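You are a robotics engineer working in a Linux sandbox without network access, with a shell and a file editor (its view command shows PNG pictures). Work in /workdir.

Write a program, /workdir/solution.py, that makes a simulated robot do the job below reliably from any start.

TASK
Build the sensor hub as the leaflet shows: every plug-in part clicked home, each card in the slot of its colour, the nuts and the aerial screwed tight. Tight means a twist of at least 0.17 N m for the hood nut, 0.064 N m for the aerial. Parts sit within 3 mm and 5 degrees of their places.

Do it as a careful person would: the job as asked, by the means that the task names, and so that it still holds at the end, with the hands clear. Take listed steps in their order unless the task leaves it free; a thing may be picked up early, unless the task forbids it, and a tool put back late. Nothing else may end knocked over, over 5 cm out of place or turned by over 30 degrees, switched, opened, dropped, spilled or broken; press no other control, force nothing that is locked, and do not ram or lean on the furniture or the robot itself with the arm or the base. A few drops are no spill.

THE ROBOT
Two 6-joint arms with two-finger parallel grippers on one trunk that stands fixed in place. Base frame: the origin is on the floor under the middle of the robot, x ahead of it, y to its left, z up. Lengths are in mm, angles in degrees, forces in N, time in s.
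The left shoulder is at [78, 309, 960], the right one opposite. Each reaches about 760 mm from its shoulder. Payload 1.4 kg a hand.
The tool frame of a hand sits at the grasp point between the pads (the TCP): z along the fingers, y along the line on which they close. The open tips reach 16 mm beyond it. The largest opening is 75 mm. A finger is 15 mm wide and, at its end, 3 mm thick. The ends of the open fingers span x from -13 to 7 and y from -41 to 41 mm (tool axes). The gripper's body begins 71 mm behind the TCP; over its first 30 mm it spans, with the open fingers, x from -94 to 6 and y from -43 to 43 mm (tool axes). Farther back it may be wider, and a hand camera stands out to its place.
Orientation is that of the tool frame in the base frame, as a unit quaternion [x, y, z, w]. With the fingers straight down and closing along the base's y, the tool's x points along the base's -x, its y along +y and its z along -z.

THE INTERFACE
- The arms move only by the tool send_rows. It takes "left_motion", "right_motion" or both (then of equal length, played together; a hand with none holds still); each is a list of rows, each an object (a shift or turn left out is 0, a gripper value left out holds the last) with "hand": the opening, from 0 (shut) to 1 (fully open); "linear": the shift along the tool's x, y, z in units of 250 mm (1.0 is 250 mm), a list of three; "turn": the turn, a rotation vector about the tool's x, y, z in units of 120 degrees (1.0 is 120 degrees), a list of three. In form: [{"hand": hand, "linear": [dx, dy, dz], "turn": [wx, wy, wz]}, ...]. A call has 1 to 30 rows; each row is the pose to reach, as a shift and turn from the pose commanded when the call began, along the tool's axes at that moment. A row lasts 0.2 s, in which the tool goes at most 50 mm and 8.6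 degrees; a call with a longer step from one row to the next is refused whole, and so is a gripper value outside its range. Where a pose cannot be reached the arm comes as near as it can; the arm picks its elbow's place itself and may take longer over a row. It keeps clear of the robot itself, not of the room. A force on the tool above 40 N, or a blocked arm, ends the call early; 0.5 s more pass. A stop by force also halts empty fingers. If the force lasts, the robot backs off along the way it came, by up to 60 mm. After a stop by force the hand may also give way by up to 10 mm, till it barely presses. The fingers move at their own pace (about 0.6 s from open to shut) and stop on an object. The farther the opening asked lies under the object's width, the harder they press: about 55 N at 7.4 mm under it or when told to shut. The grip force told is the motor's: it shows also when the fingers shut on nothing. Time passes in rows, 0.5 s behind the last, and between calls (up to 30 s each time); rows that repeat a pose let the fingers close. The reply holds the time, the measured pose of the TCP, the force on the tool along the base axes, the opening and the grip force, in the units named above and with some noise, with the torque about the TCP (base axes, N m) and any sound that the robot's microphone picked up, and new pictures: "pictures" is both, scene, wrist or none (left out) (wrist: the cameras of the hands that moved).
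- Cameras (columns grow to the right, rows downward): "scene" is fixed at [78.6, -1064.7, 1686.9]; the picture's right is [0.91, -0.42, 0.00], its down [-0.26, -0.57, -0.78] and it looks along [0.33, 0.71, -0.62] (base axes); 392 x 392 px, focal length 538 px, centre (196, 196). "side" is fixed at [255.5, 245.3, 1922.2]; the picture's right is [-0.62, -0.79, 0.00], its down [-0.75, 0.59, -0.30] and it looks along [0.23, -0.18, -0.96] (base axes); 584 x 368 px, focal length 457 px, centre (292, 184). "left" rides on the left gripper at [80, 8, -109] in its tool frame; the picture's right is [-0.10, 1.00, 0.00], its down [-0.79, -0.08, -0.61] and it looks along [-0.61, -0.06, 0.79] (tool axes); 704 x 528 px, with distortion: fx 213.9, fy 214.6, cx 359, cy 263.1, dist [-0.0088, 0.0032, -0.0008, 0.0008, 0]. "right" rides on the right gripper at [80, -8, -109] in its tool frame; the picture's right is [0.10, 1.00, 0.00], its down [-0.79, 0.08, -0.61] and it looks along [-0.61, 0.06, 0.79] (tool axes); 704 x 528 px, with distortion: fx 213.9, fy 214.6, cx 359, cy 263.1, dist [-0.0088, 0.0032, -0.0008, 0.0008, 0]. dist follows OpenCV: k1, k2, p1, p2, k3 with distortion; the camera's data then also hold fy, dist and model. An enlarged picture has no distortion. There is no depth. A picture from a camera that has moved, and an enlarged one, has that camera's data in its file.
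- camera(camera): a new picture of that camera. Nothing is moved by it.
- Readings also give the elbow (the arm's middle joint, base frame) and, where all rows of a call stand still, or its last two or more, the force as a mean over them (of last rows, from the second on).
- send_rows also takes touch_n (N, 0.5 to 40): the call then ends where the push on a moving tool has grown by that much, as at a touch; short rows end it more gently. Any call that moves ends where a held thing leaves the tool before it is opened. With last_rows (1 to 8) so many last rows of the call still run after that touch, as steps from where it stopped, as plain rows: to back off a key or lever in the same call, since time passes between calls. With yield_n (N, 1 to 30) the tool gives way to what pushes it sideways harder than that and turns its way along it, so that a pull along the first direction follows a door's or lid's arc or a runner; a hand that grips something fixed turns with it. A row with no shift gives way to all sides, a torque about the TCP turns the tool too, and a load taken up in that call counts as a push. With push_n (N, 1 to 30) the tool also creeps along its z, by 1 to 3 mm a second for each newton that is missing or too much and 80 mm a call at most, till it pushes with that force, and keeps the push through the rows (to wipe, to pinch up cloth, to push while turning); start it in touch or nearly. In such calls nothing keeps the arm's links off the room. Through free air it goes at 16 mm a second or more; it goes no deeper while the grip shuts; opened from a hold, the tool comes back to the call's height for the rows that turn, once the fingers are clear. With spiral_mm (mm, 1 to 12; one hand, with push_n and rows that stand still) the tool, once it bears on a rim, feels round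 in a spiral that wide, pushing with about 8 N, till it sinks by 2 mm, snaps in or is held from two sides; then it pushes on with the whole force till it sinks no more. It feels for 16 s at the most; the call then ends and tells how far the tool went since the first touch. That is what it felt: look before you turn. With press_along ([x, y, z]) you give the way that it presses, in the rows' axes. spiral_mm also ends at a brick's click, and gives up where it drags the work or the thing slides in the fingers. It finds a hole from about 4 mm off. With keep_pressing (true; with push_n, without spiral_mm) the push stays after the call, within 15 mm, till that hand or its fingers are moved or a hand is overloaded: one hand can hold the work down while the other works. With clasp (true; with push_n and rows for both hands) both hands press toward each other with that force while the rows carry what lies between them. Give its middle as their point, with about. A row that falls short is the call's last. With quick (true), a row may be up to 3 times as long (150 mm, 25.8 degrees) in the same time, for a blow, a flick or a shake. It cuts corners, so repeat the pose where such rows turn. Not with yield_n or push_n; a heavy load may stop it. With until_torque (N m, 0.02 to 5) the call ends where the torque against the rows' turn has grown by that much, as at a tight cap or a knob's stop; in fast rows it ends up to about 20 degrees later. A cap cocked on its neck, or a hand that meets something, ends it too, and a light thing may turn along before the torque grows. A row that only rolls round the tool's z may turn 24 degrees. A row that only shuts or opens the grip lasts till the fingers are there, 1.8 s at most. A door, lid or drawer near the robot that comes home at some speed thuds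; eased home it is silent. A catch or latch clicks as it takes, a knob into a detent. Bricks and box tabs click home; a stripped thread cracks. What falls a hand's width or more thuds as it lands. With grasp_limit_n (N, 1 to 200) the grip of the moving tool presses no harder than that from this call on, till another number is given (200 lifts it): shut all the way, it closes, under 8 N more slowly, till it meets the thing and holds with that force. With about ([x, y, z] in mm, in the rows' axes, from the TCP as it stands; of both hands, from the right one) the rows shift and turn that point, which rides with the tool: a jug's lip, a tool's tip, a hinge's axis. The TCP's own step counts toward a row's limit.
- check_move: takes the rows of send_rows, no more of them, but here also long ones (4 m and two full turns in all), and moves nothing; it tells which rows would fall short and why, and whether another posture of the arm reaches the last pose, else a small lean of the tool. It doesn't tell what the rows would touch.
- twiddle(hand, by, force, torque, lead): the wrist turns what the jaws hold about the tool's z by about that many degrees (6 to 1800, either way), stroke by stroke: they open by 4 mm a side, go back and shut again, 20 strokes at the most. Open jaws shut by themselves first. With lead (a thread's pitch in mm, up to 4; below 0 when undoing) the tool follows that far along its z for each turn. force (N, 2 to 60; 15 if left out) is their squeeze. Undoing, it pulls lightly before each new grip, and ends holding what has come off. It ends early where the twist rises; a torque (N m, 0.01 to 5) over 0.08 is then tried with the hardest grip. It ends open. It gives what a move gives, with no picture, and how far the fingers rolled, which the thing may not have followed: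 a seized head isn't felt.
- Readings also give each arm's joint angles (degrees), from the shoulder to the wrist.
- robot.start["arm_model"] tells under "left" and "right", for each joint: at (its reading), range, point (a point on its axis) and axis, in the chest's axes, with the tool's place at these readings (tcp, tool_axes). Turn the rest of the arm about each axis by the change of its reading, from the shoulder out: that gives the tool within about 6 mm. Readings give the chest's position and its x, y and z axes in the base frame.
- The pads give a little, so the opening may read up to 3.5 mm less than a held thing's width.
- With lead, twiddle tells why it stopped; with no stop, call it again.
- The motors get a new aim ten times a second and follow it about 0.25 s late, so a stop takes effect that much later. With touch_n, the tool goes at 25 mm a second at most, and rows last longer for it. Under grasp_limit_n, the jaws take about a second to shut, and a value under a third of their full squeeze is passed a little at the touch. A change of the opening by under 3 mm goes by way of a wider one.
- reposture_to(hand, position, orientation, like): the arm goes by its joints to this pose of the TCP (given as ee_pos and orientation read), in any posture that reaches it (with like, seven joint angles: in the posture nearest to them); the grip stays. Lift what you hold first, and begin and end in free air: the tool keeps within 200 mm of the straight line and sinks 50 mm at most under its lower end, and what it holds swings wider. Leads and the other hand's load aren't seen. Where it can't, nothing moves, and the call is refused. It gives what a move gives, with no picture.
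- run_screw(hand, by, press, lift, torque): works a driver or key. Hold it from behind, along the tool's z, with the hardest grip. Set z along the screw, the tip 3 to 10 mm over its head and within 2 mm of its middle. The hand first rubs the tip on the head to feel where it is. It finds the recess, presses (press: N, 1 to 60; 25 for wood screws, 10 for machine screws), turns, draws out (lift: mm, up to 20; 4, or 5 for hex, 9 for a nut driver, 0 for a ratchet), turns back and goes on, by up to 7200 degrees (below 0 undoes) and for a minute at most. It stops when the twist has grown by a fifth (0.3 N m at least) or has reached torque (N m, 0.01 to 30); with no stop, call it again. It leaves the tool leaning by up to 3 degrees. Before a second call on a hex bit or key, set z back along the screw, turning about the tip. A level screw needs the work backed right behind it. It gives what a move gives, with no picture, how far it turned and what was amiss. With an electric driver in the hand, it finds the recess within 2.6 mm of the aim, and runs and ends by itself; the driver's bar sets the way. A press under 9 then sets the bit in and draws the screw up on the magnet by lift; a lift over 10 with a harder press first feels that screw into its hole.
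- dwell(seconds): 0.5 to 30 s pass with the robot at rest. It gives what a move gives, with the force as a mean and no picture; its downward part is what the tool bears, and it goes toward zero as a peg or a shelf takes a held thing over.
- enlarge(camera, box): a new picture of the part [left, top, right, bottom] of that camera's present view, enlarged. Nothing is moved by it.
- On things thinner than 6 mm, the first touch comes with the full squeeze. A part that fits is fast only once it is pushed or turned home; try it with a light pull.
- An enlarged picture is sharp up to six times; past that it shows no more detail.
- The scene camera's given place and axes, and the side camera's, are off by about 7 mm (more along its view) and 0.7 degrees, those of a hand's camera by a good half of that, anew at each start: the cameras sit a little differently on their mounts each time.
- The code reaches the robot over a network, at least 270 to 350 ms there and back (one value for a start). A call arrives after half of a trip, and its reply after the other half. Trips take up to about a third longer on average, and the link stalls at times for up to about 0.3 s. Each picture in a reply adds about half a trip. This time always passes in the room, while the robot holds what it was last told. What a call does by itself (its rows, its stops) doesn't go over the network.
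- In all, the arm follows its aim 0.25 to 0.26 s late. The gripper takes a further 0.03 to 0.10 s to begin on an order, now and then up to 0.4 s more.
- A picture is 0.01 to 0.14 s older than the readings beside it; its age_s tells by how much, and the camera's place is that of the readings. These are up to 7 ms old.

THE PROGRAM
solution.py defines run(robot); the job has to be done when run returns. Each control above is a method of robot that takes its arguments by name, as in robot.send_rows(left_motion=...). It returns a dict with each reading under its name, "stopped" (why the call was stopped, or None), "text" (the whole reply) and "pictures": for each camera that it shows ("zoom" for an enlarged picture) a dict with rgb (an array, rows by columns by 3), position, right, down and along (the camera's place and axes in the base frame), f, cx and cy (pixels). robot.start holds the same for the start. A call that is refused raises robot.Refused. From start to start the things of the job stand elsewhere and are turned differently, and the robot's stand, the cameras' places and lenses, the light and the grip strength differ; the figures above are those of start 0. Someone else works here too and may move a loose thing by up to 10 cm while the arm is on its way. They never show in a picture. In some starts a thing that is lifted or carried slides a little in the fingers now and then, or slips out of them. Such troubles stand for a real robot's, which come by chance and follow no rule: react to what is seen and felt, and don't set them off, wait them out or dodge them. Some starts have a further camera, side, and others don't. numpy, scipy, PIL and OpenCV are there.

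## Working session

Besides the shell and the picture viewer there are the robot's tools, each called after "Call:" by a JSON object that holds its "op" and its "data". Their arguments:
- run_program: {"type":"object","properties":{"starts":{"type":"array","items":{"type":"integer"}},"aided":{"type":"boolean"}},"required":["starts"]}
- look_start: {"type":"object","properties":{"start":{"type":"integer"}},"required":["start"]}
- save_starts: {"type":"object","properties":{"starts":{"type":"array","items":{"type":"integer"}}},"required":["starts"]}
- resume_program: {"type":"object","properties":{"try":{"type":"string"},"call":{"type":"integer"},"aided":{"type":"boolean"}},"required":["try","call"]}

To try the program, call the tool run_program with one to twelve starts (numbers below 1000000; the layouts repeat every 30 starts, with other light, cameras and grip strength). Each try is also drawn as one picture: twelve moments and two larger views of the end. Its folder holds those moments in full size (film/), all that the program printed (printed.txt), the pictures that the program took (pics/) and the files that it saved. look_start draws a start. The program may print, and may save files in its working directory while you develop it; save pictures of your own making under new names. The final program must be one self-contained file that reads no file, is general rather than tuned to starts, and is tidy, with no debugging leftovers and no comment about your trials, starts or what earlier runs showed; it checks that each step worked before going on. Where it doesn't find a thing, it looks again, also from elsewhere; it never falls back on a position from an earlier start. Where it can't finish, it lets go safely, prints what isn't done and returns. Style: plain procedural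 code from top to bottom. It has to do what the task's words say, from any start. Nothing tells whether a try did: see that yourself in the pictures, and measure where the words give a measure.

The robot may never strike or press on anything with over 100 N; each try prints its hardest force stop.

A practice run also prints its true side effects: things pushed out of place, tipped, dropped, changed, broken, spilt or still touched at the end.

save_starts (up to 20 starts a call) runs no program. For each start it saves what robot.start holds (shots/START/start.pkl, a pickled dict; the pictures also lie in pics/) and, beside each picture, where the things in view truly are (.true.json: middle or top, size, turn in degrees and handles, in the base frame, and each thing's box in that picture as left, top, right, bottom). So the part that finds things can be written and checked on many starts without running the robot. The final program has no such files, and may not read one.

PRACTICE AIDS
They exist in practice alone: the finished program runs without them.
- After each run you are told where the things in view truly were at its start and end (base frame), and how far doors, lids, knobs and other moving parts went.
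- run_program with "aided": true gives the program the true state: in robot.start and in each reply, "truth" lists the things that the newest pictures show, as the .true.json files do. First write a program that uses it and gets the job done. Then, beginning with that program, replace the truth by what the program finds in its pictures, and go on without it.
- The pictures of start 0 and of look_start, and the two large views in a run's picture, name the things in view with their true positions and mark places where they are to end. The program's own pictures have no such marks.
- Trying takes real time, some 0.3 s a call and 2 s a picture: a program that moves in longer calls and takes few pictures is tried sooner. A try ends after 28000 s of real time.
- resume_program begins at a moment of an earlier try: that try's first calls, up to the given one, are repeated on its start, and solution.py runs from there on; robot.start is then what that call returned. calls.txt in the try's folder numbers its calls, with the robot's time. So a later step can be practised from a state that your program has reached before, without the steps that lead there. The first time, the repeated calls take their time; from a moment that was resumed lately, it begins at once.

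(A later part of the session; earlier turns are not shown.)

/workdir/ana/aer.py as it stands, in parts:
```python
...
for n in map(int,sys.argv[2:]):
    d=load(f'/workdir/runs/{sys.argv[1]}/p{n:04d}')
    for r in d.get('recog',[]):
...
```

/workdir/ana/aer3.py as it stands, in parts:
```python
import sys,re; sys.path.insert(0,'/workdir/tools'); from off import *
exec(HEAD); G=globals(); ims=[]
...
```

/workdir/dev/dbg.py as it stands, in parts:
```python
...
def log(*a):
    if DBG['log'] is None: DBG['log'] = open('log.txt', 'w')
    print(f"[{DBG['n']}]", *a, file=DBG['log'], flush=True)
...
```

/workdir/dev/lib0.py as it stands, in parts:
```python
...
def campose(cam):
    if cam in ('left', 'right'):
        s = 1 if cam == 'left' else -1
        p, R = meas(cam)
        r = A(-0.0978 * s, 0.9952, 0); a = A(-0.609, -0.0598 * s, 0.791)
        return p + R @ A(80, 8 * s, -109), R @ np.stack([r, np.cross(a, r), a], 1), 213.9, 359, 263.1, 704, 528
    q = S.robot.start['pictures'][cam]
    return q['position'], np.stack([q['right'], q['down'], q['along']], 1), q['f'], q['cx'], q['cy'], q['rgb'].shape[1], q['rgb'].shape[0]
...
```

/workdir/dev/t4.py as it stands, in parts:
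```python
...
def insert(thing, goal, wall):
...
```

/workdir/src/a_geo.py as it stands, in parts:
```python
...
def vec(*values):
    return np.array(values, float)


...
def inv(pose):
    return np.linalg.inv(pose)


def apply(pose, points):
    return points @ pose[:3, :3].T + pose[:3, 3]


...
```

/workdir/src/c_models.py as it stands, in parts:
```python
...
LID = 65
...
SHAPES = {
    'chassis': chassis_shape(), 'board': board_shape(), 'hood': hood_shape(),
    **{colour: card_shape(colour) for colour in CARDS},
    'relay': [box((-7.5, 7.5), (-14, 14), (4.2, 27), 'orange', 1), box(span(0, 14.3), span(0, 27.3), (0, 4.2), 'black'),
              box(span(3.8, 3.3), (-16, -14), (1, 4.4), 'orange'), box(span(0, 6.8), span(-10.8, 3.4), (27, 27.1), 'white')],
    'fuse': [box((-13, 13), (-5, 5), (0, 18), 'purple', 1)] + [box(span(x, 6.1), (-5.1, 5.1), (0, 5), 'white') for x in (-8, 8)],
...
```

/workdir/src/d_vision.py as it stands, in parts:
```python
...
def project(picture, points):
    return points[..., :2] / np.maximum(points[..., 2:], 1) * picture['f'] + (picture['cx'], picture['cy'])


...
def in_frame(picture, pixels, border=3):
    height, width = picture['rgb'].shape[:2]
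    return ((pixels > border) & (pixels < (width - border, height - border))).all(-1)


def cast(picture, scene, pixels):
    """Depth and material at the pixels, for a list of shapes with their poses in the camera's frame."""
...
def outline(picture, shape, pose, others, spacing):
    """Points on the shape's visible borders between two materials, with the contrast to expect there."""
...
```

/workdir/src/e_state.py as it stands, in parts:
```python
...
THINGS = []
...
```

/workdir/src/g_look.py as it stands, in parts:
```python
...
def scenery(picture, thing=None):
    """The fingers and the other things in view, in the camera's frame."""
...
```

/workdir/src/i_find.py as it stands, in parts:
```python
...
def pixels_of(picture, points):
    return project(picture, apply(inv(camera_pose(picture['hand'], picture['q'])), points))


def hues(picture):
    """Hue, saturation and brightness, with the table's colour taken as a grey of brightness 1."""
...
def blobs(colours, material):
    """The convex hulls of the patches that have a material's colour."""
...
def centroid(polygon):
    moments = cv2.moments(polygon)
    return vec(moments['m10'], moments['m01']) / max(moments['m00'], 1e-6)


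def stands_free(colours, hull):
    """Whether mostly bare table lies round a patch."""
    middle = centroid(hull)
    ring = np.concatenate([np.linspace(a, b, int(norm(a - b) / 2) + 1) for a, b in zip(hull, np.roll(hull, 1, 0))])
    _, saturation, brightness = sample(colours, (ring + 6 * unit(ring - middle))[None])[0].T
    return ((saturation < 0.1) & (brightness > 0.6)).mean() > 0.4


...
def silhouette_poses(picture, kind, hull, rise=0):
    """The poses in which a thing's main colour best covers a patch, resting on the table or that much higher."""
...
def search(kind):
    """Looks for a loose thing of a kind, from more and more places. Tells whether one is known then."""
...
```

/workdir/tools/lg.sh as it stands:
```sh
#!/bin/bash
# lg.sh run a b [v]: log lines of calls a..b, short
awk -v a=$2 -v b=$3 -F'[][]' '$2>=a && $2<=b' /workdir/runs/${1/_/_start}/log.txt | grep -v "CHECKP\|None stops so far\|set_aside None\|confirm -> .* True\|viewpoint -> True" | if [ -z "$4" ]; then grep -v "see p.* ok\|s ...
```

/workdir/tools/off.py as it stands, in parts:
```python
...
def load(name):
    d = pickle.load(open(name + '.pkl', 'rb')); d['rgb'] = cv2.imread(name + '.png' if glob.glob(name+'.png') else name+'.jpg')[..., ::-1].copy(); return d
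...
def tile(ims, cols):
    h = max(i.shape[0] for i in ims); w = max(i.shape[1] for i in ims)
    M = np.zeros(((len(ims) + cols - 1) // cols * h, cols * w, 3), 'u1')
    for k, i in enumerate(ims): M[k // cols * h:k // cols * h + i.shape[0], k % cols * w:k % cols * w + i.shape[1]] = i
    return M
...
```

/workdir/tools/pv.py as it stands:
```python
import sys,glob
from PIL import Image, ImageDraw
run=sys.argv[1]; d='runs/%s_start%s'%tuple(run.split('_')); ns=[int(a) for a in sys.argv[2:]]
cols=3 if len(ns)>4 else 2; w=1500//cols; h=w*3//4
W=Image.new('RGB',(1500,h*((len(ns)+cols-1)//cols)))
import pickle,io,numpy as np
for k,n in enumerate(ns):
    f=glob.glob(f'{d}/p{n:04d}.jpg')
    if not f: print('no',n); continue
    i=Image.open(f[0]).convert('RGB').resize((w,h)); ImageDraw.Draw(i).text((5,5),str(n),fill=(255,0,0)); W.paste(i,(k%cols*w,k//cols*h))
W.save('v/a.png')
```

View /workdir/v/a.png

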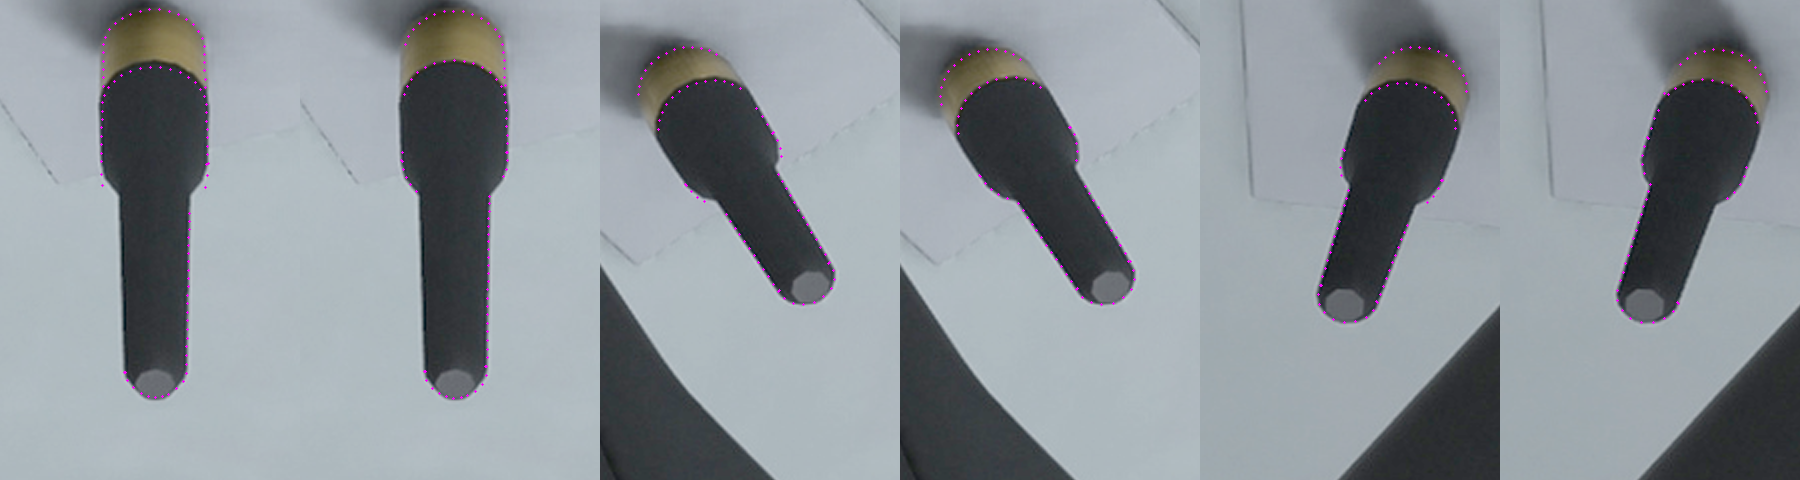

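```bash
cd /workdir && export OMP_NUM_THREADS=1 OPENBLAS_NUM_THREADS=1 && cat > ana/aer4.py <<'E'
import sys,re; sys.path.insert(0,'/workdir/tools'); from off import *
exec(HEAD); ims=[]
for f in sorted(glob.glob('/workdir/runs/032_start420/p[0-9]*.pkl')):
    d=pickle.load(open(f,'rb'))
    if d['n']>900: break
    T=inv(campose(d)); P=apply(T,vec(520,-372,770)); u=project(d,P)
    if P[2]>50 and in_frame({'rgb':np.zeros((528,704))},u,10):
        d=load(f[:-4]); r=int(95*d['f']/P[2]); im=cv2.getRectSubPix(d['rgb'],(2*r,2*r),tuple(map(float,u))); im=cv2.resize(im,(250,250),interpolation=cv2.INTER_CUBIC)
        v=project(d,apply(T,vec(520,-372,846)))-u; v=v*125/r
        cv2.arrowedLine(im,(30,125),(int(30+v[0]),int(125+v[1])),(255,0,255)); cv2.putText(im,str(d['n']),(3,14),0,.5,(255,0,0)); ims.append(im)
print(len(ims)); out('a',tile(ims[:18],6))
E
python3 ana/aer4.py
```

```text
41
```

View /workdir/v/a.png

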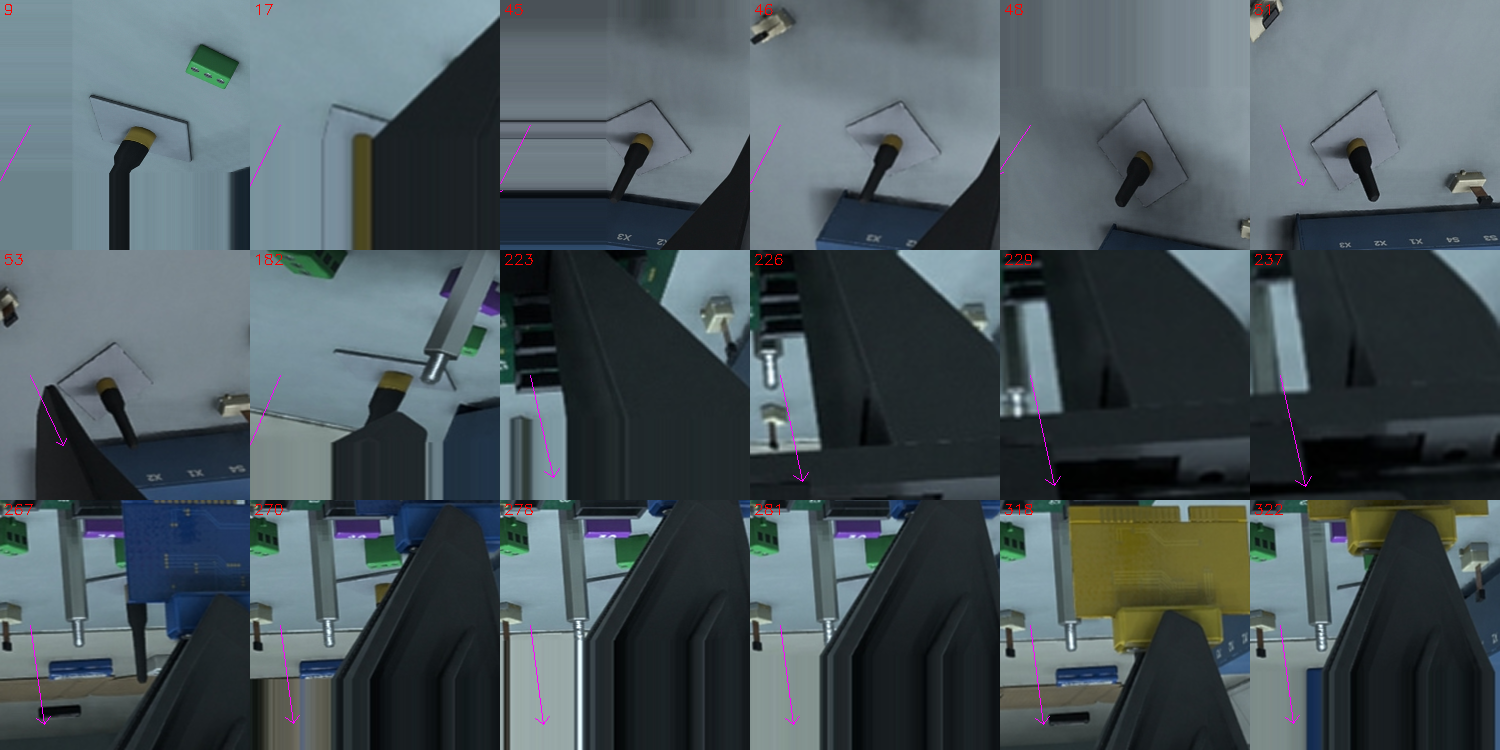

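```bash
cd /workdir && cat src/j_grasps.py
```

```text
# ---------------------------------------------------------------- choosing grasps

# The block that the fingers pinch: its middle, length and width, its foot and top, and how low the fingertips go on it.
HOLDS = {'relay': (0, 0, 15, 28, 0, 27, 13), 'fuse': (0, 0, 26, 10, 0, 18, 11), 'flex': (0, 0, 24, 12, 0, 12, 7.2),
         'terminal': (0, 0, 22, 14, 0, 18, 11), 'board': (-3, 8, 22, 39, 0, 24.4, 6), 'hood': (0, 0, 56, 18, LID, LID + 16, LID + 3),
         'nut': (0, 0, 24, 24, 0, 14, 3.5), 'aerial': (0, 0, 15, 15, 0, 28, 7), **{colour: (0, 0, 12, 32, 34, 44, 35) for colour in CARDS}}
LEAD_END = (-5.5, 0, 9.7, 3.8, 31.2, 38, 31.5)
TILTS = (-35, -24, -12, 0, 10, 20, 28, 36, 43, 48, 52, 55, 57, 59, 62, 66)
FLAT_TILTS = (70, 74, 78)
SCREWED = ('nut', 'aerial')
PLUGGED = CARDS + tuple(SOCKETS)
# From how high a part has to come straight down to its place.
HEADROOM = {kind: 80 if kind == 'hood' else 70 if kind == 'board' else 45 if kind in CARDS else 20 for kind in HOLDS}
CHANCE = np.random.default_rng(0)
STAGING = 3.0
MARGIN = 7.0
OPEN_GRIPPER = edge_points(gripper(75))
# The leaflet's steps: the kind of part, the thing it goes on, and its place on that thing.
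JOBS = [{'kind': kind, 'base': base, 'pose': shift(*place), 'done': False, 'failed': []} for kind, base, place in [
    ('board', 'chassis', (0, 0, PLATE + 10.6)),
    *[(kind, 'board', (x, y, 0)) for kind in CARDS + ('relay', 'fuse') for x, y in PLACES[kind]],
    ('hood', 'chassis', (0, 24, PLATE + 1.8)),
    *[('nut', 'hood', (x, 0, LID)) for x, _ in POSTS],
    *[(kind, 'board', (x, y, 0)) for kind in ('flex', 'terminal') for x, y in PLACES[kind]],
    ('aerial', 'hood', (75, 0, LID + 3))]]


def goal_of(job):
    return pose_of(the(job['base'])) @ job['pose']


def on_chassis(job):
    """The drawn place of a job's part on the chassis."""
    return job['pose'] if job['base'] == 'chassis' else on_chassis(next(base for base in JOBS if base['kind'] == job['base'])) @ job['pose']


def pinch(x, y, low, heading, tilt):
    """The tool's pose with the fingertips over a point and their lowest corner at a height."""
    corner = 6.5 * np.clip(tilt / 40, -1, 1)
    rise = (6.5 - abs(corner)) * abs(np.sin(np.radians(tilt)))
    return shift(x, y, low + rise) @ pointing(heading, tilt) @ shift(0.5 - corner, 0, -16)


def grasp(use, pose, width, tilt, cost=0.0, family=None):
    """A way to hold a thing: what it serves for, the tool's pose in the thing's frame, the width pinched, and a cost."""
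    return {'use': use, 'pose': pose, 'width': width, 'cost': cost + (tilt / 36) ** 2 + 0.5 * (tilt < 0), 'family': family}


def fitting_grasps(kind):
    """The grasps with which a part can be put in its place."""
    x, y, length, width, _, _, low = HOLDS[kind]
    tilts = (0, 4, 8, 12) if kind in SCREWED else TILTS[1:] if kind in BIG else TILTS[1:-4]
    return [grasp('fit', pinch(x, y, low, heading, tilt), length if heading % 180 else width, tilt,
                  tilt / 4 * (kind in SCREWED), (heading % SYMMETRY.get(kind, 360), tilt))
            for heading in range(0, 360, 20 if kind in SCREWED else 90) for tilt in tilts]


def edge_grasps(kind):
    """The grasps across a lying card's side edges, which leave its grip block free for the other hand."""
    return [grasp('give', inv(rest) @ pinch(*apply(rest, vec(0, 0, 23))[:2], TABLE + 0.5, heading, tilt), 56, tilt)
            for rest in resting_poses(kind)[1:3] for heading in (0, 180) for tilt in TILTS[1:-7]]


def block_of(hold, pose):
    x, y, length, width, foot, top, _ = hold
    return apply(pose, np.array(list(itertools.product(span(x, length), span(y, width), (foot, top)))))


def carrying_grasps(kind, pose, step):
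    """The grasps from above on a thing in any pose. A rough one is askew, and turns the thing as it closes.

    To reach far, the hand leans till its camera all but touches the bench, and nips a near edge or the end of a lead."""
    grasps, ground = [], apply(pose, MIDDLES[kind] * (1, 1, 0))[2] if lean_of(pose) < 20 and kind == 'board' else TABLE
    level = pose[:3, np.argmin(np.abs(pose[2, :3]) + (0.1, 0, 0.2))]
    for hold in [HOLDS[kind]] + [LEAD_END] * (kind == 'flex' and lean_of(pose) < 20):
        x, y, _, width, foot, top, low = hold
        block, middle = block_of(hold, pose), apply(pose, vec(x, y, 0.4 * foot + 0.6 * top))
        low = max(TABLE + 1.5, block[:, 2].max() - (4.5 if kind in CARDS else max(top - low, 9)))
        for angle, tilt in itertools.product(range(0, 360, step), TILTS[-3:] if hold is LEAD_END else TILTS + FLAT_TILTS * (kind == 'hood')):
            heading = np.degrees(np.arctan2(level[1], level[0])) + angle
            ahead = turn(0, 0, heading)[:3, 0]
            height = max(low, min(ground + 3 + 2.9 * (tilt - 55), block[:, 2].max() - (7 if kind in BIG else 4.5)))
            near = np.sort((block - middle) @ ahead)[3] + 4
            for back in (0, near) if tilt > 55 and near < -2 and kind not in BIG + SCREWED else (0,):
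                tool, extra = pinch(*(middle + back * ahead)[:2], height, heading, tilt), 4 * (back < 0) + 4 * (hold is LEAD_END)
                if kind in SCREWED and lean_of(pose) < 45:
                    grasps.append(grasp('rough', inv(pose) @ tool, width, tilt, 0, tilt))
                elif (across := np.ptp(block @ tool[:3, 1])) < (55 if tilt > 60 and angle % 90 else 62):
                    grasps.append(grasp('rough' if angle % 90 or extra else 'carry', inv(pose) @ tool, across, tilt, 0.5 + 4 * (angle % 90 > 0) + extra, tilt))
    return grasps


def crowding(opening, pose, cloud, roomy=4.0):
    gap = clearance(gripper(min(opening, 75)), pose, cloud, roomy)
    return 2.5 * (1 - gap / roomy) ** 2 if gap > 0 else np.inf


def setbacks(failures, grasps):
    """For each hand and grasp, a cost for the times that one like it has failed."""
    costs, poses = np.zeros((2, len(grasps))), np.array([each['pose'] for each in grasps])
    for hand, failed in failures:
        costs[HANDS.index(hand)] += 2 * (np.linalg.norm(twist(inv(failed) @ poses)[:, 3:], axis=1) < 15)
    return costs


def hub_pose():
    """Where the chassis is, or is being taken."""
    return WORLD.get('goal', pose_of(the('chassis')))


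def hub_points(job):
    """Points on the hub as it will be when a job's turn has come."""
    before = next(i for i, other in enumerate(JOBS) if other is job)
    return apply(hub_pose(), np.concatenate([SKINS['chassis']] + [
        apply(on_chassis(other), SKINS[other['kind']]) for i, other in enumerate(JOBS) if i < before or other['done']]))


def turning_range(hand, place, hold, most=4.5):
    """The longest run of headings, clockwise, through which a hand can turn a part at a place."""
    angles = np.arange(360, -360, -5)
    tools = place @ np.array([upright(0, 0, 2, angle) for angle in angles]) @ hold
    return max((run[1:] for run in np.split(angles, np.flatnonzero(approach_cost(hand, tools) > most))), key=len)


def fitting_costs(job, grasps):
    """For each hand and grasp, the cost of finishing a job with it."""
    place, cloud, costs = hub_pose() @ on_chassis(job), hub_points(job), np.full((2, len(grasps)), np.inf)
    if 'goal' not in WORLD:
        cloud = np.concatenate([cloud, obstacles(*[thing for thing in THINGS if thing['home'] or thing['kind'] in ('chassis', job['kind'])])])
    tools = place @ np.array([each['pose'] for each in grasps])
    reaches = np.array([approach_cost(hand, tools, HEADROOM[job['kind']]) for hand in HANDS]) + pushing_cost(tools) * (job['kind'] in PLUGGED)
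    for family in {each['family'] for each in grasps if each['use'] == 'fit'}:
        alike = [i for i, each in enumerate(grasps) if each['family'] == family]
        if job['kind'] in SCREWED:
            sweeps = vec(*[5 * len(turning_range(hand, place, grasps[alike[0]]['pose'], 2)) for hand in HANDS])
            cost = np.where(sweeps > 40, (240 / (sweeps + 1)) ** 2 - 1, np.inf)
        else:
            cost = np.min([reaches[:, i] + crowding(grasps[i]['width'] + 4, tools[i], cloud, 2.5) for i in alike], 0)
        costs[:, alike] = cost[:, None] + grasps[alike[0]]['cost']
    costs += setbacks(job['failed'], grasps)
    for i, each in enumerate(grasps):
        if each['use'] == 'give':
            for h in (0, 1):
                takers = [j for j in np.argsort(costs[1 - h]) if grasps[j]['use'] == 'fit' and costs[1 - h, j] < np.inf][:4]
                costs[h, i] = min([costs[1 - h, j] + meeting_cost(each['pose'], grasps[j]) for j in takers], default=np.inf)
    return costs


def meeting_cost(giver, taker):
    """How near two grippers come when both are on a card."""
    lifted = shift(0, 0, 2 * TABLE)
    return crowding(taker['width'] + 16, lifted @ taker['pose'], apply(lifted @ giver, OPEN_GRIPPER), 14)


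def hemmed_in(thing):
    """Whether the fingertips may not get down beside a card: it rests on something, or they did not before."""
    return place_of(thing)[2] > TABLE + 7 or abs(lean_of(pose_of(thing)) - 81) > 11 or len(thing['failed']) > 0


def picking_costs(thing, grasps, cloud):
    """For each hand and grasp, the cost of taking a thing from where it is. Notes how far the fingers should open."""
    tools = pose_of(thing) @ np.array([each['pose'] for each in grasps])
    costs = np.array([approach_cost(hand, tools) for hand in HANDS])
    for i, (each, tool) in enumerate(zip(grasps, tools)):
        if costs[:, i].min() < np.inf:
            cost, each['opening'] = np.inf, 75
            for spare in (16, 11, 7):
                if cost > (16 - spare) / 7 and abs(tool[2, 1]) < 0.6:
                    cost, each['opening'] = min((cost, each['opening']), (
                        crowding(each['width'] + spare, tool, cloud, 3) + (16 - spare) / 7, each['width'] + spare))
            costs[:, i] += cost + each['cost'] + 8 * (each['use'] == 'give' and hemmed_in(thing))
    return costs + setbacks(thing['failed'], grasps)


def movable_for(thing):
    """The small things that could be cleared away to make room for a large one that is still to be picked up."""
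    return [other for other in known() if thing['kind'] in BIG and not thing['hand'] and not other['home'] and other['kind'] not in BIG + ('aerial',)]


def spots_for(thing, rests):
    """Poses in which a thing could be put down with room round it, which rest each is, and their costs."""
    kind, movable = thing['kind'], movable_for(thing)
    taken = footprints([corners_of(other) for other in known(thing, *movable) if not other['hand']] + WORLD['kept'])
    room, parts = distance_from(taken | ~WORLD['bench']), np.array([place_of(other) for other in movable]).reshape(-1, 3)
    radii = vec(*[norm(np.ptp(corners_of(other), axis=0)[:2]) / 2 for other in movable])
    low, high = CORNERS[kind].min(0), CORNERS[kind].max(0)
    lattice = np.array(list(itertools.product(*[np.linspace(a, b, int((b - a) / 25) + 2) for a, b in zip(low, high)])))
    places = GRID[25:125:4, 55:345:4].reshape(-1, 3) * (1, 1, 0)
    places = places[room[cells_of(places)] > 15]
    spots, numbers, costs = [], [], []
    for (number, rest), yaw in itertools.product(enumerate(rests), range(0, 360, 15)):
        turned = turn(0, 0, yaw) @ rest
        gap = room[cells_of(places[:, None] + apply(turned, lattice))].min(1)
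        here, gap = places[gap > 8], gap[gap > 8]
        local = apply(inv(turned), parts - here[:, None])
        covered = (np.maximum(low - local, local - high)[..., :2].max(2) < radii + 8).sum(1)
        spots.append(turned + np.pad(here[..., None], ((0, 0), (0, 1), (3, 0))))
        numbers.append(np.full(len(here), number))
        costs.append((np.maximum(0, (25 if kind in BIG else 40) - gap) / 20) ** 2 + covered + number * (kind in BIG)
                     + np.linalg.norm((here - place_of(thing))[:, :2], axis=1) / 600)
    spots, numbers, costs = map(np.concatenate, (spots, numbers, costs))
    chosen = np.argsort(costs + 7 * CHANCE.random(len(costs)))[:2000]
    return spots[chosen], numbers[chosen], costs[chosen]


def plan(thing, job, must_move=False):
    """The cheapest way to get a thing to where a job needs it, putting it down up to twice for a new grasp.

    Gives the cost and the first step: a hand, a grasp, and the pose in which to put the thing down, or None."""
    kind, pose = thing['kind'], pose_of(thing)
    grasps = fitting_grasps(kind) + (edge_grasps(kind) if kind in CARDS else [])
    last, now = fitting_costs(job, grasps), picking_costs(thing, grasps, obstacles())
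    h, i = np.unravel_index(np.argmin(now + last), now.shape)
    direct = np.inf if must_move else now[h, i] + last[h, i], HANDS[h], grasps[i], None
    if direct[0] < STAGING + 2 * last.min() + 0.5:
        return direct
    fallen = kind not in CARDS and lean_of(pose) > 45
    rests = resting_poses(kind)[:5 if fallen else 1] if kind not in CARDS else resting_poses(kind)[slice(7, 11) if lean_of(pose) > 140 else slice(1, 3)]
    rests += [grounded(kind, pose)] * (kind == 'board')
    others = carrying_grasps(kind, pose, 15)
    costs, tilts = picking_costs(thing, others, obstacles()), vec(*[each['family'] for each in others])
    ranked = [np.where(tilts == tilt, row, np.inf) for row in costs for tilt in TILTS + FLAT_TILTS]
    best = sorted({i for row in ranked for i in np.argsort(row)[:6 if fallen else 3] if row[i] < np.inf})
    later = [each for rest in rests[kind not in SCREWED:] if fallen or kind in SCREWED
             for each in carrying_grasps(kind, rest, 90) if each['cost'] > 1]
    grasps += [others[i] for i in best] + later
    now = np.hstack([now, costs[:, best], np.full((2, len(later)), np.inf)])
    last = np.hstack([last, np.full((2, len(grasps) - last.shape[1]), np.inf)])
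    cloud = obstacles(thing, *movable_for(thing))
    if must_move:
        last, cloud = np.minimum(last, 25), np.concatenate([cloud, hub_points(job)])
    return min(direct, plan_by_table(thing, rests, grasps, now, last, cloud), key=first)


def plan_by_table(thing, rests, grasps, now, last, cloud):
    """The cheapest plan with stops on the bench, given the costs of each grasp now and at the last, and what is in the way."""
    spots, numbers, price = spots_for(thing, rests)
    if not len(spots):
        return np.inf, None, None, None
    tools, own = np.array([each['pose'] for each in grasps]), vec(*[each['cost'] for each in grasps])
    there, checked = np.full((len(spots), 2, len(grasps)), np.inf, np.float32), set()
    for (number, rest), (i, each) in itertools.product(enumerate(rests), enumerate(grasps)):
        if abs((rest @ tools[i])[2, 1]) < 0.2 and (cost := crowding(each['width'] + 10, rest @ tools[i], cloud[:0], 3)) < np.inf:
            for h, hand in enumerate(HANDS):
                there[numbers == number, h, i] = cost + approach_cost(hand, spots[numbers == number] @ tools[i])
    for _ in range(250):
        held, stages = last, []
        for _ in range(2):
            onward = (there + own + held).reshape(len(spots), -1)
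            via = there + (onward.min(1) + price + STAGING)[:, None, None]
            stages.insert(0, (via, onward, held < last))
            held = np.minimum(last, via.min(0))
        total = now + via.min(0)
        h, i = taken = np.unravel_index(np.argmin(total), total.shape)
        visits = []
        for via, onward, staged in stages:
            spot = np.argmin(via[:, taken[0], taken[1]])
            visits.append((spot, taken[1]))
            taken = np.unravel_index(np.argmin(onward[spot]), last.shape)
            visits.append((spot, taken[1]))
            if not staged[taken]:
                break
        if np.isinf(total[h, i]) or checked >= set(visits):
            return total[h, i], HANDS[h], grasps[i], spots[visits[0][0]]
        for spot, j in set(visits) - checked:
            cost = crowding(grasps[j]['width'] + 14, spots[spot] @ tools[j] @ shift(0, 0, -3), cloud, 6)
            there[spot, :, j] += cost * (cost > 0.3)
            price[np.linalg.norm((spots - spots[spot])[:, :2, 3], axis=1) < 30] += 0.2 * (cost > 1)
        checked |= set(visits)
    return np.inf, None, None, None
```

```bash
cd /workdir && export OMP_NUM_THREADS=1 OPENBLAS_NUM_THREADS=1 && cat > ana/aer5.py <<'E'
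import sys; sys.path[:0]=['/workdir/tools','/workdir/ana']; import off
from far2 import *
load('032_420','survey'); ims=[]
print([t['kind'] for t in THINGS if not t['found']])
for n in (45,46,48,51,53):
    d=off.load(f'/workdir/runs/032_start420/p{n:04d}'); c=hues(d); u=pixels_of(d,vec(522,-371,780))
    im=d['rgb'].copy()
    for h in blobs(c,'black'):
        cv2.polylines(im,[h.astype(np.int32)],True,(255,0,255))
        if cv2.pointPolygonTest(h,tuple(map(float,u)),True)>-5: print(n,'area',cv2.contourArea(h),'free',stands_free(c,h),'cast',cast(d,scenery(d),centroid(h)[None])[0][0],'frame',in_frame(d,h).all(),len(silhouette_poses(d,'aerial',h)))
    for h in blobs(c,'gold'): cv2.polylines(im,[h.astype(np.int32)],True,(255,255,0))
    ims.append(cv2.resize(cv2.getRectSubPix(im,(200,200),tuple(map(float,u))),(300,300)))
off.out('a',off.tile(ims,5))
E
python3 ana/aer5.py
cat > ana/missing.py <<'E'
import pickle,glob
for f in sorted(glob.glob('/workdir/runs/0[23][0-9]_start*/ck_survey.pkl'))[-70:]:
    m=[t['kind'] for t in pickle.load(open(f,'rb'))[2] if not t['found']]
    if m: print(f.split('/')[3],m,end='; ')
E
python3 ana/missing.py
```

```text
['aerial']
45 area 80413.0 free False cast 440.18755049966825 frame False 0
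46 area 30233.5 free True cast inf frame False 0
48 area 84975.5 free True cast 258.8079676269463 frame True 0
51 area 1230.5 free False cast inf frame True 3
53 area 20807.0 free True cast 418.79048688893926 frame False 0
024_start60 ['flex']; 024_start74 ['flex']; 025_start190 ['flex']; 026_start280 ['flex']; 026_start284 ['flex']; 029_start300 ['aerial']; 029_start310 ['flex']; 029_start314 ['flex']; 030_start404 ['flex']; 032_start420 ['aerial']; 032_start429 ['board']; 032_start430 ['flex']; 
```

View /workdir/v/a.png

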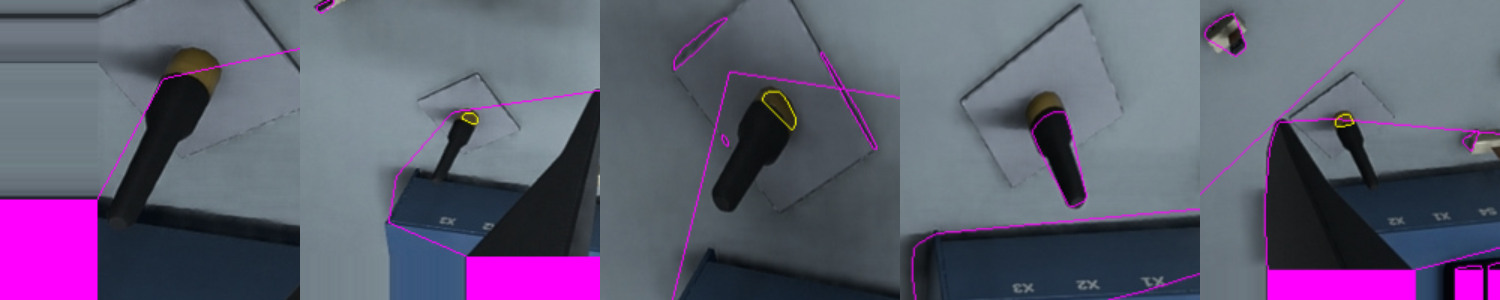

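```bash
cd /workdir && W=150 tools/lg.sh 032_421 964 1135 | grep -v -E "viewpoint|NOTE" | head -110
```

```text
[964] t2091 do_job -> terminal DONE=True cpu 295
[964] t2091 do_job ===== aerial [75 0]
[964] t2091 pick right aerial fit w15 open31 tilt1 at [360.8 -325.3 742.6] y-11.6 l0.8 q[-1 34 114 32 90 -27]
[967] t2100 settle -> [0.7 -0.5 0.5] F[0 -0 1]
[968] t2100 feel_bench False dz 0.0 chi -1.0
[970] t2104 settle -> [1.2 -0.2 1 ] F[0 -0 0]
[972] t2107 pick -> True width 15.0
[972] t2107 put_down right [314 -116 740] y60.0 l0.0
[975] t2113 settle -> [0.4 -0.4 0.3] F[0 1 0]
[976] t2115 bear -> [1.9 0.5 0.3] F[0 -0 4]
[979] t2118 pick left aerial fit w15 open31 tilt4 at [313.4 -116.7 739.5] y58.6 l0.3 q[55 59 65 52 94 94]
[983] t2134 settle -> [0.7 -0 0.5] F[0 -1 1]
[984] t2134 feel_bench False dz 0.0 chi -1.0
[985] t2137 settle -> [0.6 -0.4 0.1] F[-2 2 1]
[987] t2140 pick -> True width 14.3
[987] t2140 line_up left aerial goal [431.9 17.2 826.4] y-100.6 l0.2
[991] see p991 r chassis NO sh 0.47 chi -1 srch 14 d [0.4 -0.6 -0.1 0.4 -1 1.9] sd [87.9 41.6 76.1 70.1 10 4.9] 0.3s
[991] see p991 r aerial NO sh 0.94 chi 24 srch 21 d [-3 3.5 1.3 3.1 3.2 -0.3] sd [12.5 9.6 3.6 2.2 2.8 16.6] 0.3s
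[992] t2154 settle -> [0.5 -1 0.2] F[-1 1 1]
[992] t2154 line_up -> ['left', 'right'] [0 -0.5 13.5 0.2 -0.3 -166 ] q[35 45 67 65 96 109]
[999] t2165 settle -> [0.6 4.3 1.9] F[0 -1 0]
[1000] t2168 bear -> [0.5 9.5 0.8] F[-0 1 5]
[1000] t2168 lower_in -> [0.2 0.4 5 0.4 1 -166 ]
[1003] t2174 is_caught True span 2.7 [0.2 0.4 5 ] [0.1 0.8 6.3] [2.6 -0.3 4.7] [0.2 1.2 6 ]
[1005] t2174 has_entered -> aerial False [2.2 0.2 4.6 2.7 -0.8 -166 ]
[1013] t2190 settle -> [2 4.3 0.7] F[0 -1 2]
[1014] t2193 bear -> [2.1 13 1.3] F[1 -0 8]
[1014] t2193 lower_in -> [1.5 1.6 8.6 1.4 1.3 -166.1]
[1017] t2199 is_caught True span 2.8 [1.5 1.6 8.6] [-0.3 2.2 10.2] [2.3 1.2 8.7] [0.6 2.6 10.3]
[1019] t2199 has_entered -> aerial False [-0.6 1.7 10.1 0.9 1.4 -166 ]
[1020] t2204 line_up left aerial goal [432.3 17.3 826.5] y-100.6 l0.1
[1026] t2220 settle -> [1.5 0.3 0.4] F[0 -0 1]
[1026] t2220 line_up -> ['left', 'right'] [-0 -1.4 14.8 -0.4 -0.4 -166.1] q[36 45 68 65 99 111]
[1033] t2231 settle -> [0.9 4.6 1.4] F[0 0 1]
[1034] t2234 bear -> [1.2 13.4 1 ] F[1 0 6]
[1034] t2234 lower_in -> [1 0.6 8.9 0.5 1.4 -166.2]
[1037] t2239 is_caught True span 3.9 [1 0.6 8.9] [-1.2 1.4 10.7] [2.4 0 9.2] [0.1 1.4 10.3]
[1039] t2239 has_entered -> aerial False [0.7 0.9 9.3 0.2 1 -166.2]
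[1047] t2257 settle -> [0.7 3.6 1 ] F[-2 1 2]
[1048] t2260 bear -> [1.3 13.2 1.1] F[0 1 7]
[1048] t2260 lower_in -> [0.7 1.1 8.7 1 1.2 -166.1]
[1051] t2265 is_caught True span 3.1 [0.7 1.1 8.7] [-0.3 0.6 10 ] [2.8 0.5 9.2] [0.1 1.8 10.6]
[1053] t2265 has_entered -> aerial False [0.6 1.1 9.8 1.1 1.5 -166.6]
[1054] t2271 line_up left aerial goal [432.4 17.1 826.6] y-100.6 l0.0
[1059] see p1059 r chassis NO sh 0.51 chi -1 srch 13 d [0.2 -1.4 0.7 -0.3 0.7 2.4] sd [82.5 21.3 54.6 2.4 10.5 5.2] 0.2s
[1060] t2287 settle -> [0.9 -1.2 0.3] F[1 -0 0]
[1060] t2287 line_up -> ['left', 'right'] [-0.1 -0.8 13.3 -0.3 -0.4 -166 ] q[35 45 68 65 98 112]
[1067] t2298 settle -> [1.9 4 1.5] F[-1 0 1]
[1068] t2302 bear -> [2 12.9 1.2] F[2 -0 6]
[1068] t2302 lower_in -> [1.5 1.5 8.4 1.1 1.3 -166.4]
[1071] t2307 is_caught True span 3.2 [1.5 1.5 8.4] [-0.8 1.8 9.6] [2.4 1.3 8.1] [0.3 2.6 9.3]
[1073] t2307 has_entered -> aerial False [1.7 1.6 9.6 1.4 1 -166.7]
[1079] t2321 settle -> [1.4 3.9 0.6] F[-2 1 1]
[1080] t2324 bear -> [2.4 13.4 1.2] F[0 -0 6]
[1080] t2324 lower_in -> [0.7 2.4 8.9 1.1 1.4 -166 ]
[1083] t2329 is_caught True span 2.7 [0.7 2.4 8.9] [2.3 1.3 10.5] [0.1 2.8 9.4] [1.5 2.5 10.5]
[1085] t2329 has_entered -> aerial False [0.7 1.8 10 1.8 1.6 -165.9]
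[1086] t2334 set_aside aerial
[1086] t2334 put_down left [282 28 740] y-90.0 l0.0
[1091] t2350 settle -> [1.7 0.4 0.4] F[0 0 1]
[1092] t2352 bear -> [2 3.3 0.4] F[-0 1 6]
[1095] t2355 pick left aerial fit w15 open31 tilt4 at [280.2 28.5 739.7] y-90.1 l0.1 q[54 36 108 28 87 -35]
[1098] t2360 settle -> [0.2 -0.2 0.2] F[1 -1 1]
[1099] t2360 feel_bench False dz 0.0 chi -1.0
[1100] t2363 settle -> [1.3 -0.9 0.2] F[-0 -0 0]
[1102] t2366 pick -> True width 15.9
[1102] t2366 line_up left aerial goal [432.5 17 826.6] y-100.6 l0.0
[1106] see p1106 r chassis NO sh 0.45 chi -1 srch 13 d [0.3 -1.4 0.7 -0.1 0.7 2.5] sd [82.6 21.6 55.2 2.8 11.3 5.7] 0.3s
[1106] see p1106 r aerial NO sh 1.00 chi 28 srch 21 d [-4.4 1.7 2.3 1.9 2.8 -0.5] sd [13.4 4.2 2.6 1.1 2.2 17.9] 0.2s
[1107] t2382 settle -> [0.6 -0 0.2] F[3 -1 1]
[1107] t2382 line_up -> ['left', 'right'] [0.2 -0.5 14.5 -0.2 0.1 173.8] q[36 45 67 65 98 110]
[1109] see p1109 r aerial NO sh 0.93 chi 26 srch 17 d [-2.3 2.2 -1.9 2.2 4.6 0.2] sd [14.4 4.8 5 1.1 2.8 14.7] 0.1s
[1110] t2387 settle -> [1.2 3.5 0.4] F[-2 1 -1]
[1111] t2390 bear -> [0.6 7.1 0.7] F[4 -2 6]
[1111] t2390 lower_in -> [0.6 -0.1 2.6 -0.7 -0.8 174 ]
[1114] t2396 is_caught True span 4.9 [0.6 -0.1 2.6] [-2.6 0.9 3.2] [1.7 -1.5 2 ] [-0.9 0.4 3 ]
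[1116] t2396 has_entered -> aerial False [0.8 0.3 4 4.4 -1.8 174.4]
[1124] t2411 settle -> [1.2 2.8 1 ] F[-1 1 1]
[1125] t2414 bear -> [1.8 7.4 0.9] F[3 -3 6]
[1125] t2414 lower_in -> [1.5 1.1 2.9 -1.1 -0.9 173.9]
[1128] t2420 is_caught True span 3.4 [1.5 1.1 2.9] [1.1 1.2 4 ] [4.1 -0.3 2.4] [1.5 1.2 3.4]
[1130] t2420 has_entered -> aerial False [2.2 0.1 4.1 -2.9 0.6 173.7]
[1131] t2425 line_up left aerial goal [432.8 17 826.7] y-100.6 l0.1
```

```bash
cd /workdir && export OMP_NUM_THREADS=1 OPENBLAS_NUM_THREADS=1 && cat > ana/aer6.py <<'E'
import sys,re; sys.path.insert(0,'/workdir/tools'); from off import *
exec(HEAD); G=globals(); ims=[]
for n in map(int,sys.argv[2:]):
    d=load(f'/workdir/runs/{sys.argv[1]}/p{n:04d}'); F={f['kind']:f for f in d['fits']}
    H=F['hood']['pose']; P=apply(H,vec(75,0,LID+12)); u=project(d,P); r=int(26*d['f']/P[2]); k=370/(2*r)
    im=cv2.resize(cv2.getRectSubPix((255*(d['rgb']/255.)**.65).astype('u1'),(2*r,2*r),tuple(map(float,u-.5))),(370,370),interpolation=cv2.INTER_CUBIC)
    for kind,c,key in (('hood',(0,255,255),'pose'),('aerial',(255,0,255),'guess')):
        if kind in F:
            p,_,_=outline(d,SHAPES[kind],F[kind][key],(),4)
            for v in (project(d,apply(F[kind][key],p))-u)*k+185: cv2.circle(im,(int(v[0]),int(v[1])),1,c,-1)
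    cv2.putText(im,str(n)+d['hand'],(3,14),0,.5,(255,0,0)); ims.append(im)
out('a',tile(ims,4))
E
python3 ana/aer6.py 032_start421 994 1005 1019 1039 1053 1116 1130 1018
```

```text
(no output)
```

View /workdir/v/a.png

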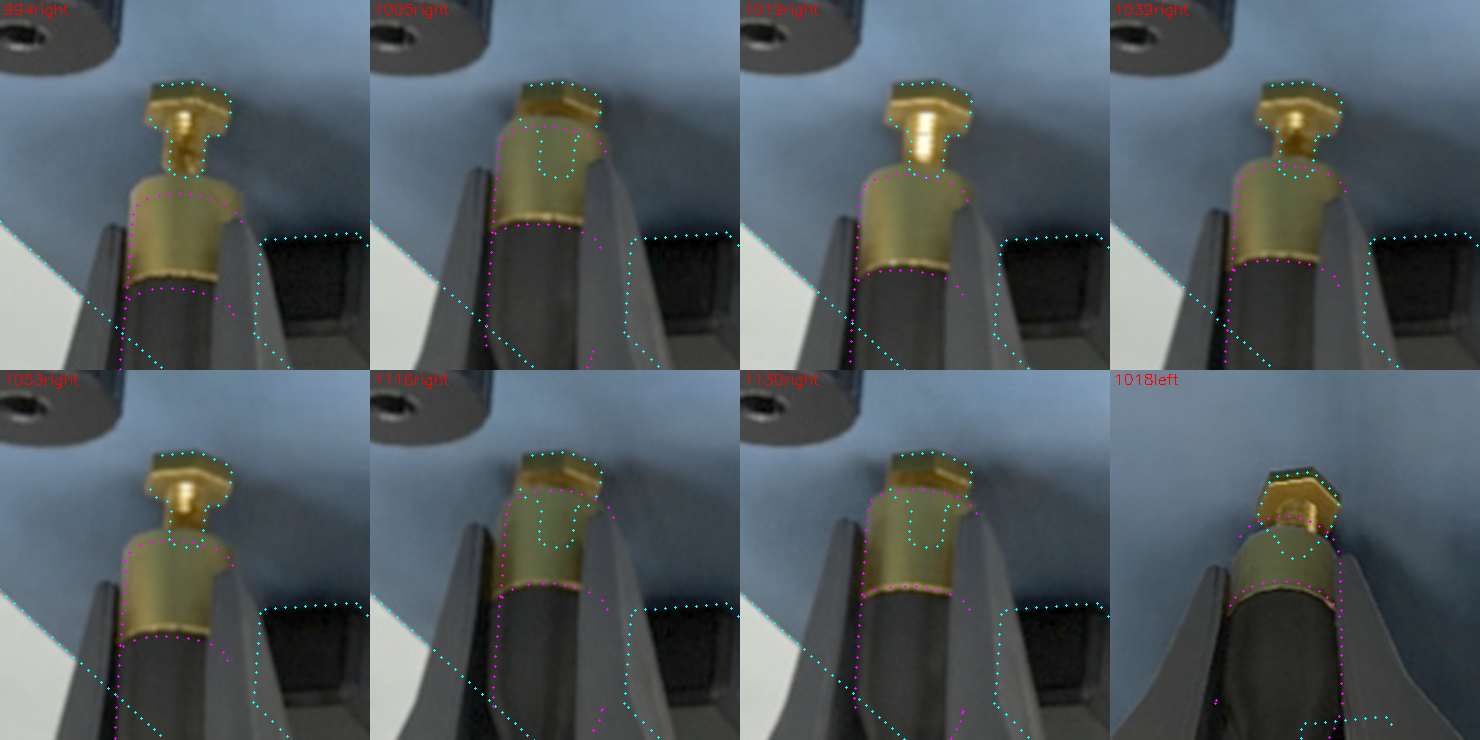

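```bash
cd /workdir && grep -n "75, 0" src/c_models.py | cut -c1-200; cat > ana/aer7.py <<'E'
import re,glob,sys
kind=sys.argv[1]
for f in sorted(glob.glob('/workdir/runs/0[23][0-9]_start*/log.txt'))[-int(sys.argv[2]):]:
    cur=None; o=[]
    for l in open(f):
        if m:=re.search(r'do_job ===== (\w+)',l): cur=m[1]
        if cur!=kind: continue
        if m:=re.search(r'line_up (l|r)\w+ '+kind,l): hand=m[1]
        if m:=re.search(r'settle -> \[([^\]]*)\]',l): st=[float(x) for x in m[1].split()]
        if m:=re.search(r'NOTE tug([\d.]+)h(-?[\d.]+)',l): o.append(f'{hand}s{st[0]}/t{m[1]}/h{m[2]}')
        if m:=re.search(r'has_entered -> \w+ (\w+) \[([^\]]*)\]',l): v=[float(x) for x in m[2].split()]; o[-1]+=f'>{v[2]}a{(v[0]**2+v[1]**2)**.5:.1f}{m[1][0]}'
        if m:=re.search(r'NOTE rise(-?[\d.]+)',l): o[-1]+=f'r{m[1]}'
    if o: print(f.split('/')[3].replace('start',''),*o[:7],end=' | ')
E
python3 ana/aer7.py aerial 70
```

```text
114:            rod(75, 0, (LID, LID + 3), 12, 'gold', 6, phase=0.5), rod(75, 0, (LID + 3, LID + 10), 5, 'gold', 8),Traceback (most recent call last):
  File "/workdir/ana/aer7.py", line 11, in <module>
    if m:=re.search(r'has_entered -> \w+ (\w+) \[([^\]]*)\]',l): v=[float(x) for x in m[2].split()]; o[-1]+=f'>{v[2]}a{(v[0]**2+v[1]**2)**.5:.1f}{m[1][0]}'
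                                                                                                     ~^^^^
IndexError: list index out of range
```

```bash
cd /workdir && W=150 tools/lg.sh 032_423 202 300 | grep -v -E "viewpoint|NOTE|settle" | head -70; python3 tools/pv.py 032_423 204 216 222 228 230 251 289 291 293
```

```text
[202] t410 do_job -> board DONE=True cpu 125
[202] t410 do_job ===== blue [-95 20]
[202] t410 pick left blue rough w19 open35 tilt10 at [485 266.2 756.7] y-108.9 l95.8 q[2 54 75 47 84 -29]
[207] t423 feel_bench False dz 0.0 chi -1.0
[210] t428 pick -> True width 10.8
[210] t428 put_down left [522 412 740.7] y-90.0 l81.0
[213] t435 bear -> [3.8 3.4 0.6] F[-3 -1 5]
[215] t438 lose blue [519 431 744]
[217] recog p217 blue 12 YES [527 434 745] -75 80 1.6s
[217] t438 pick left blue give w56 open72 tilt1 at [532.7 412.8 741 ] y-74.5 l80.1 q[-10 62 64 57 90 -84]
[225] t455 bear -> [0.9 15.2 0.2] F[-2 -0 7]
[225] t455 feel_bench True dz 0.0 chi 42.1
[226] t457 pick -> False width 71.8
[226] t457 pick left blue carry w32 open48 tilt0 at [531.3 410 741.9] y-74.5 l80.0 q[-23 62 61 60 89 82]
[228] t465 pick -> False width 47.5
[228] t465 pick left blue carry w32 open48 tilt10 at [526.9 410.7 742.1] y105.2 l80.3 q[-15 59 67 58 79 -90]
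[230] t474 pick -> False width 47.5
[230] t474 pick left blue carry w12 open28 tilt10 at [529.8 407.5 742.1] y-75.3 l80.3 q[-17 62 61 51 89 -2]
[234] t483 feel_bench False dz 0.0 chi -1.0
[239] t491 pick -> True width 11.2
[239] t491 put_down left [522 428 740.7] y-60.0 l81.0
[243] t497 bear -> [2.1 4.8 0.4] F[0 0 4]
[246] t500 pick left blue give w56 open72 tilt1 at [521.6 430 741.6] y-59.5 l79.7 q[-12 64 62 59 90 -71]
[254] t514 bear -> [0.5 15.7 0.7] F[-2 0 8]
[254] t514 feel_bench True dz -0.0 chi 30.2
[255] t516 pick -> False width 72.1
[255] t516 pick left blue carry w12 open28 tilt10 at [521.1 429.1 742.2] y-59.8 l79.8 q[-20 59 67 49 91 10]
[259] t524 feel_bench False dz 0.0 chi -1.0
[264] t532 pick -> True width 10.6
[264] t532 put_down left [506 428 740.7] y-45.0 l81.0
[266] see p266 l blue NO sh 0.72 chi 31 srch 99 d [5 0.2 0.7 1.3 -8.3 -1.3] sd [1.6 1.1 0.5 0.7 0.8 0.7] 0.2s
[268] t538 bear -> [1.3 4 0.2] F[-1 -1 4]
[271] t541 pick left blue give w56 open72 tilt8 at [506.5 430.4 738 ] y-46.9 l78.8 q[-15 55 79 45 84 -59]
[280] t560 bear -> [0.7 14.1 0.2] F[1 -0 10]
[280] t560 feel_bench True dz 0.0 chi 18.8
[281] t562 pick -> False width 72.2
[281] t562 pick left blue carry w12 open28 tilt0 at [505.8 429.5 739.6] y-46.1 l79.7 q[-23 64 60 61 89 22]
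[285] t571 feel_bench False dz 0.0 chi -1.0
[289] t578 pick -> False width 28.3
[289] t578 pick left blue carry w32 open48 tilt0 at [505.1 429.6 740.2] y-45.7 l79.8 q[-27 49 89 46 89 108]
[291] t583 pick -> False width 48.4
[291] t583 pick left blue fit w32 open48 tilt37 at [505.6 431.2 741.6] y134.6 l80.4 q[-39 55 98 27 52 97]
[293] t588 pick -> False width 48.4
[293] t588 pick left blue carry w32 open48 tilt0 at [505.3 431.2 741.8] y-45.4 l79.9 q[-27 49 89 47 89 108]
[295] t594 pick -> False width 48.4
[295] t594 pick left blue fit w32 open48 tilt37 at [505.9 428.6 741.7] y134.4 l80.0 q[-39 55 98 27 53 97]
[297] t598 pick -> False width 48.4
[297] t598 pick left blue carry w32 open48 tilt0 at [505.4 431.4 741.9] y-45.4 l79.9 q[-27 49 88 47 89 108]
[299] t603 pick -> False width 48.4
[299] t603 pick left blue fit w32 open48 tilt37 at [505.9 428.4 741.7] y134.5 l80.1 q[-39 55 98 27 52 97]
no 204
no 222
no 251
no 289
```

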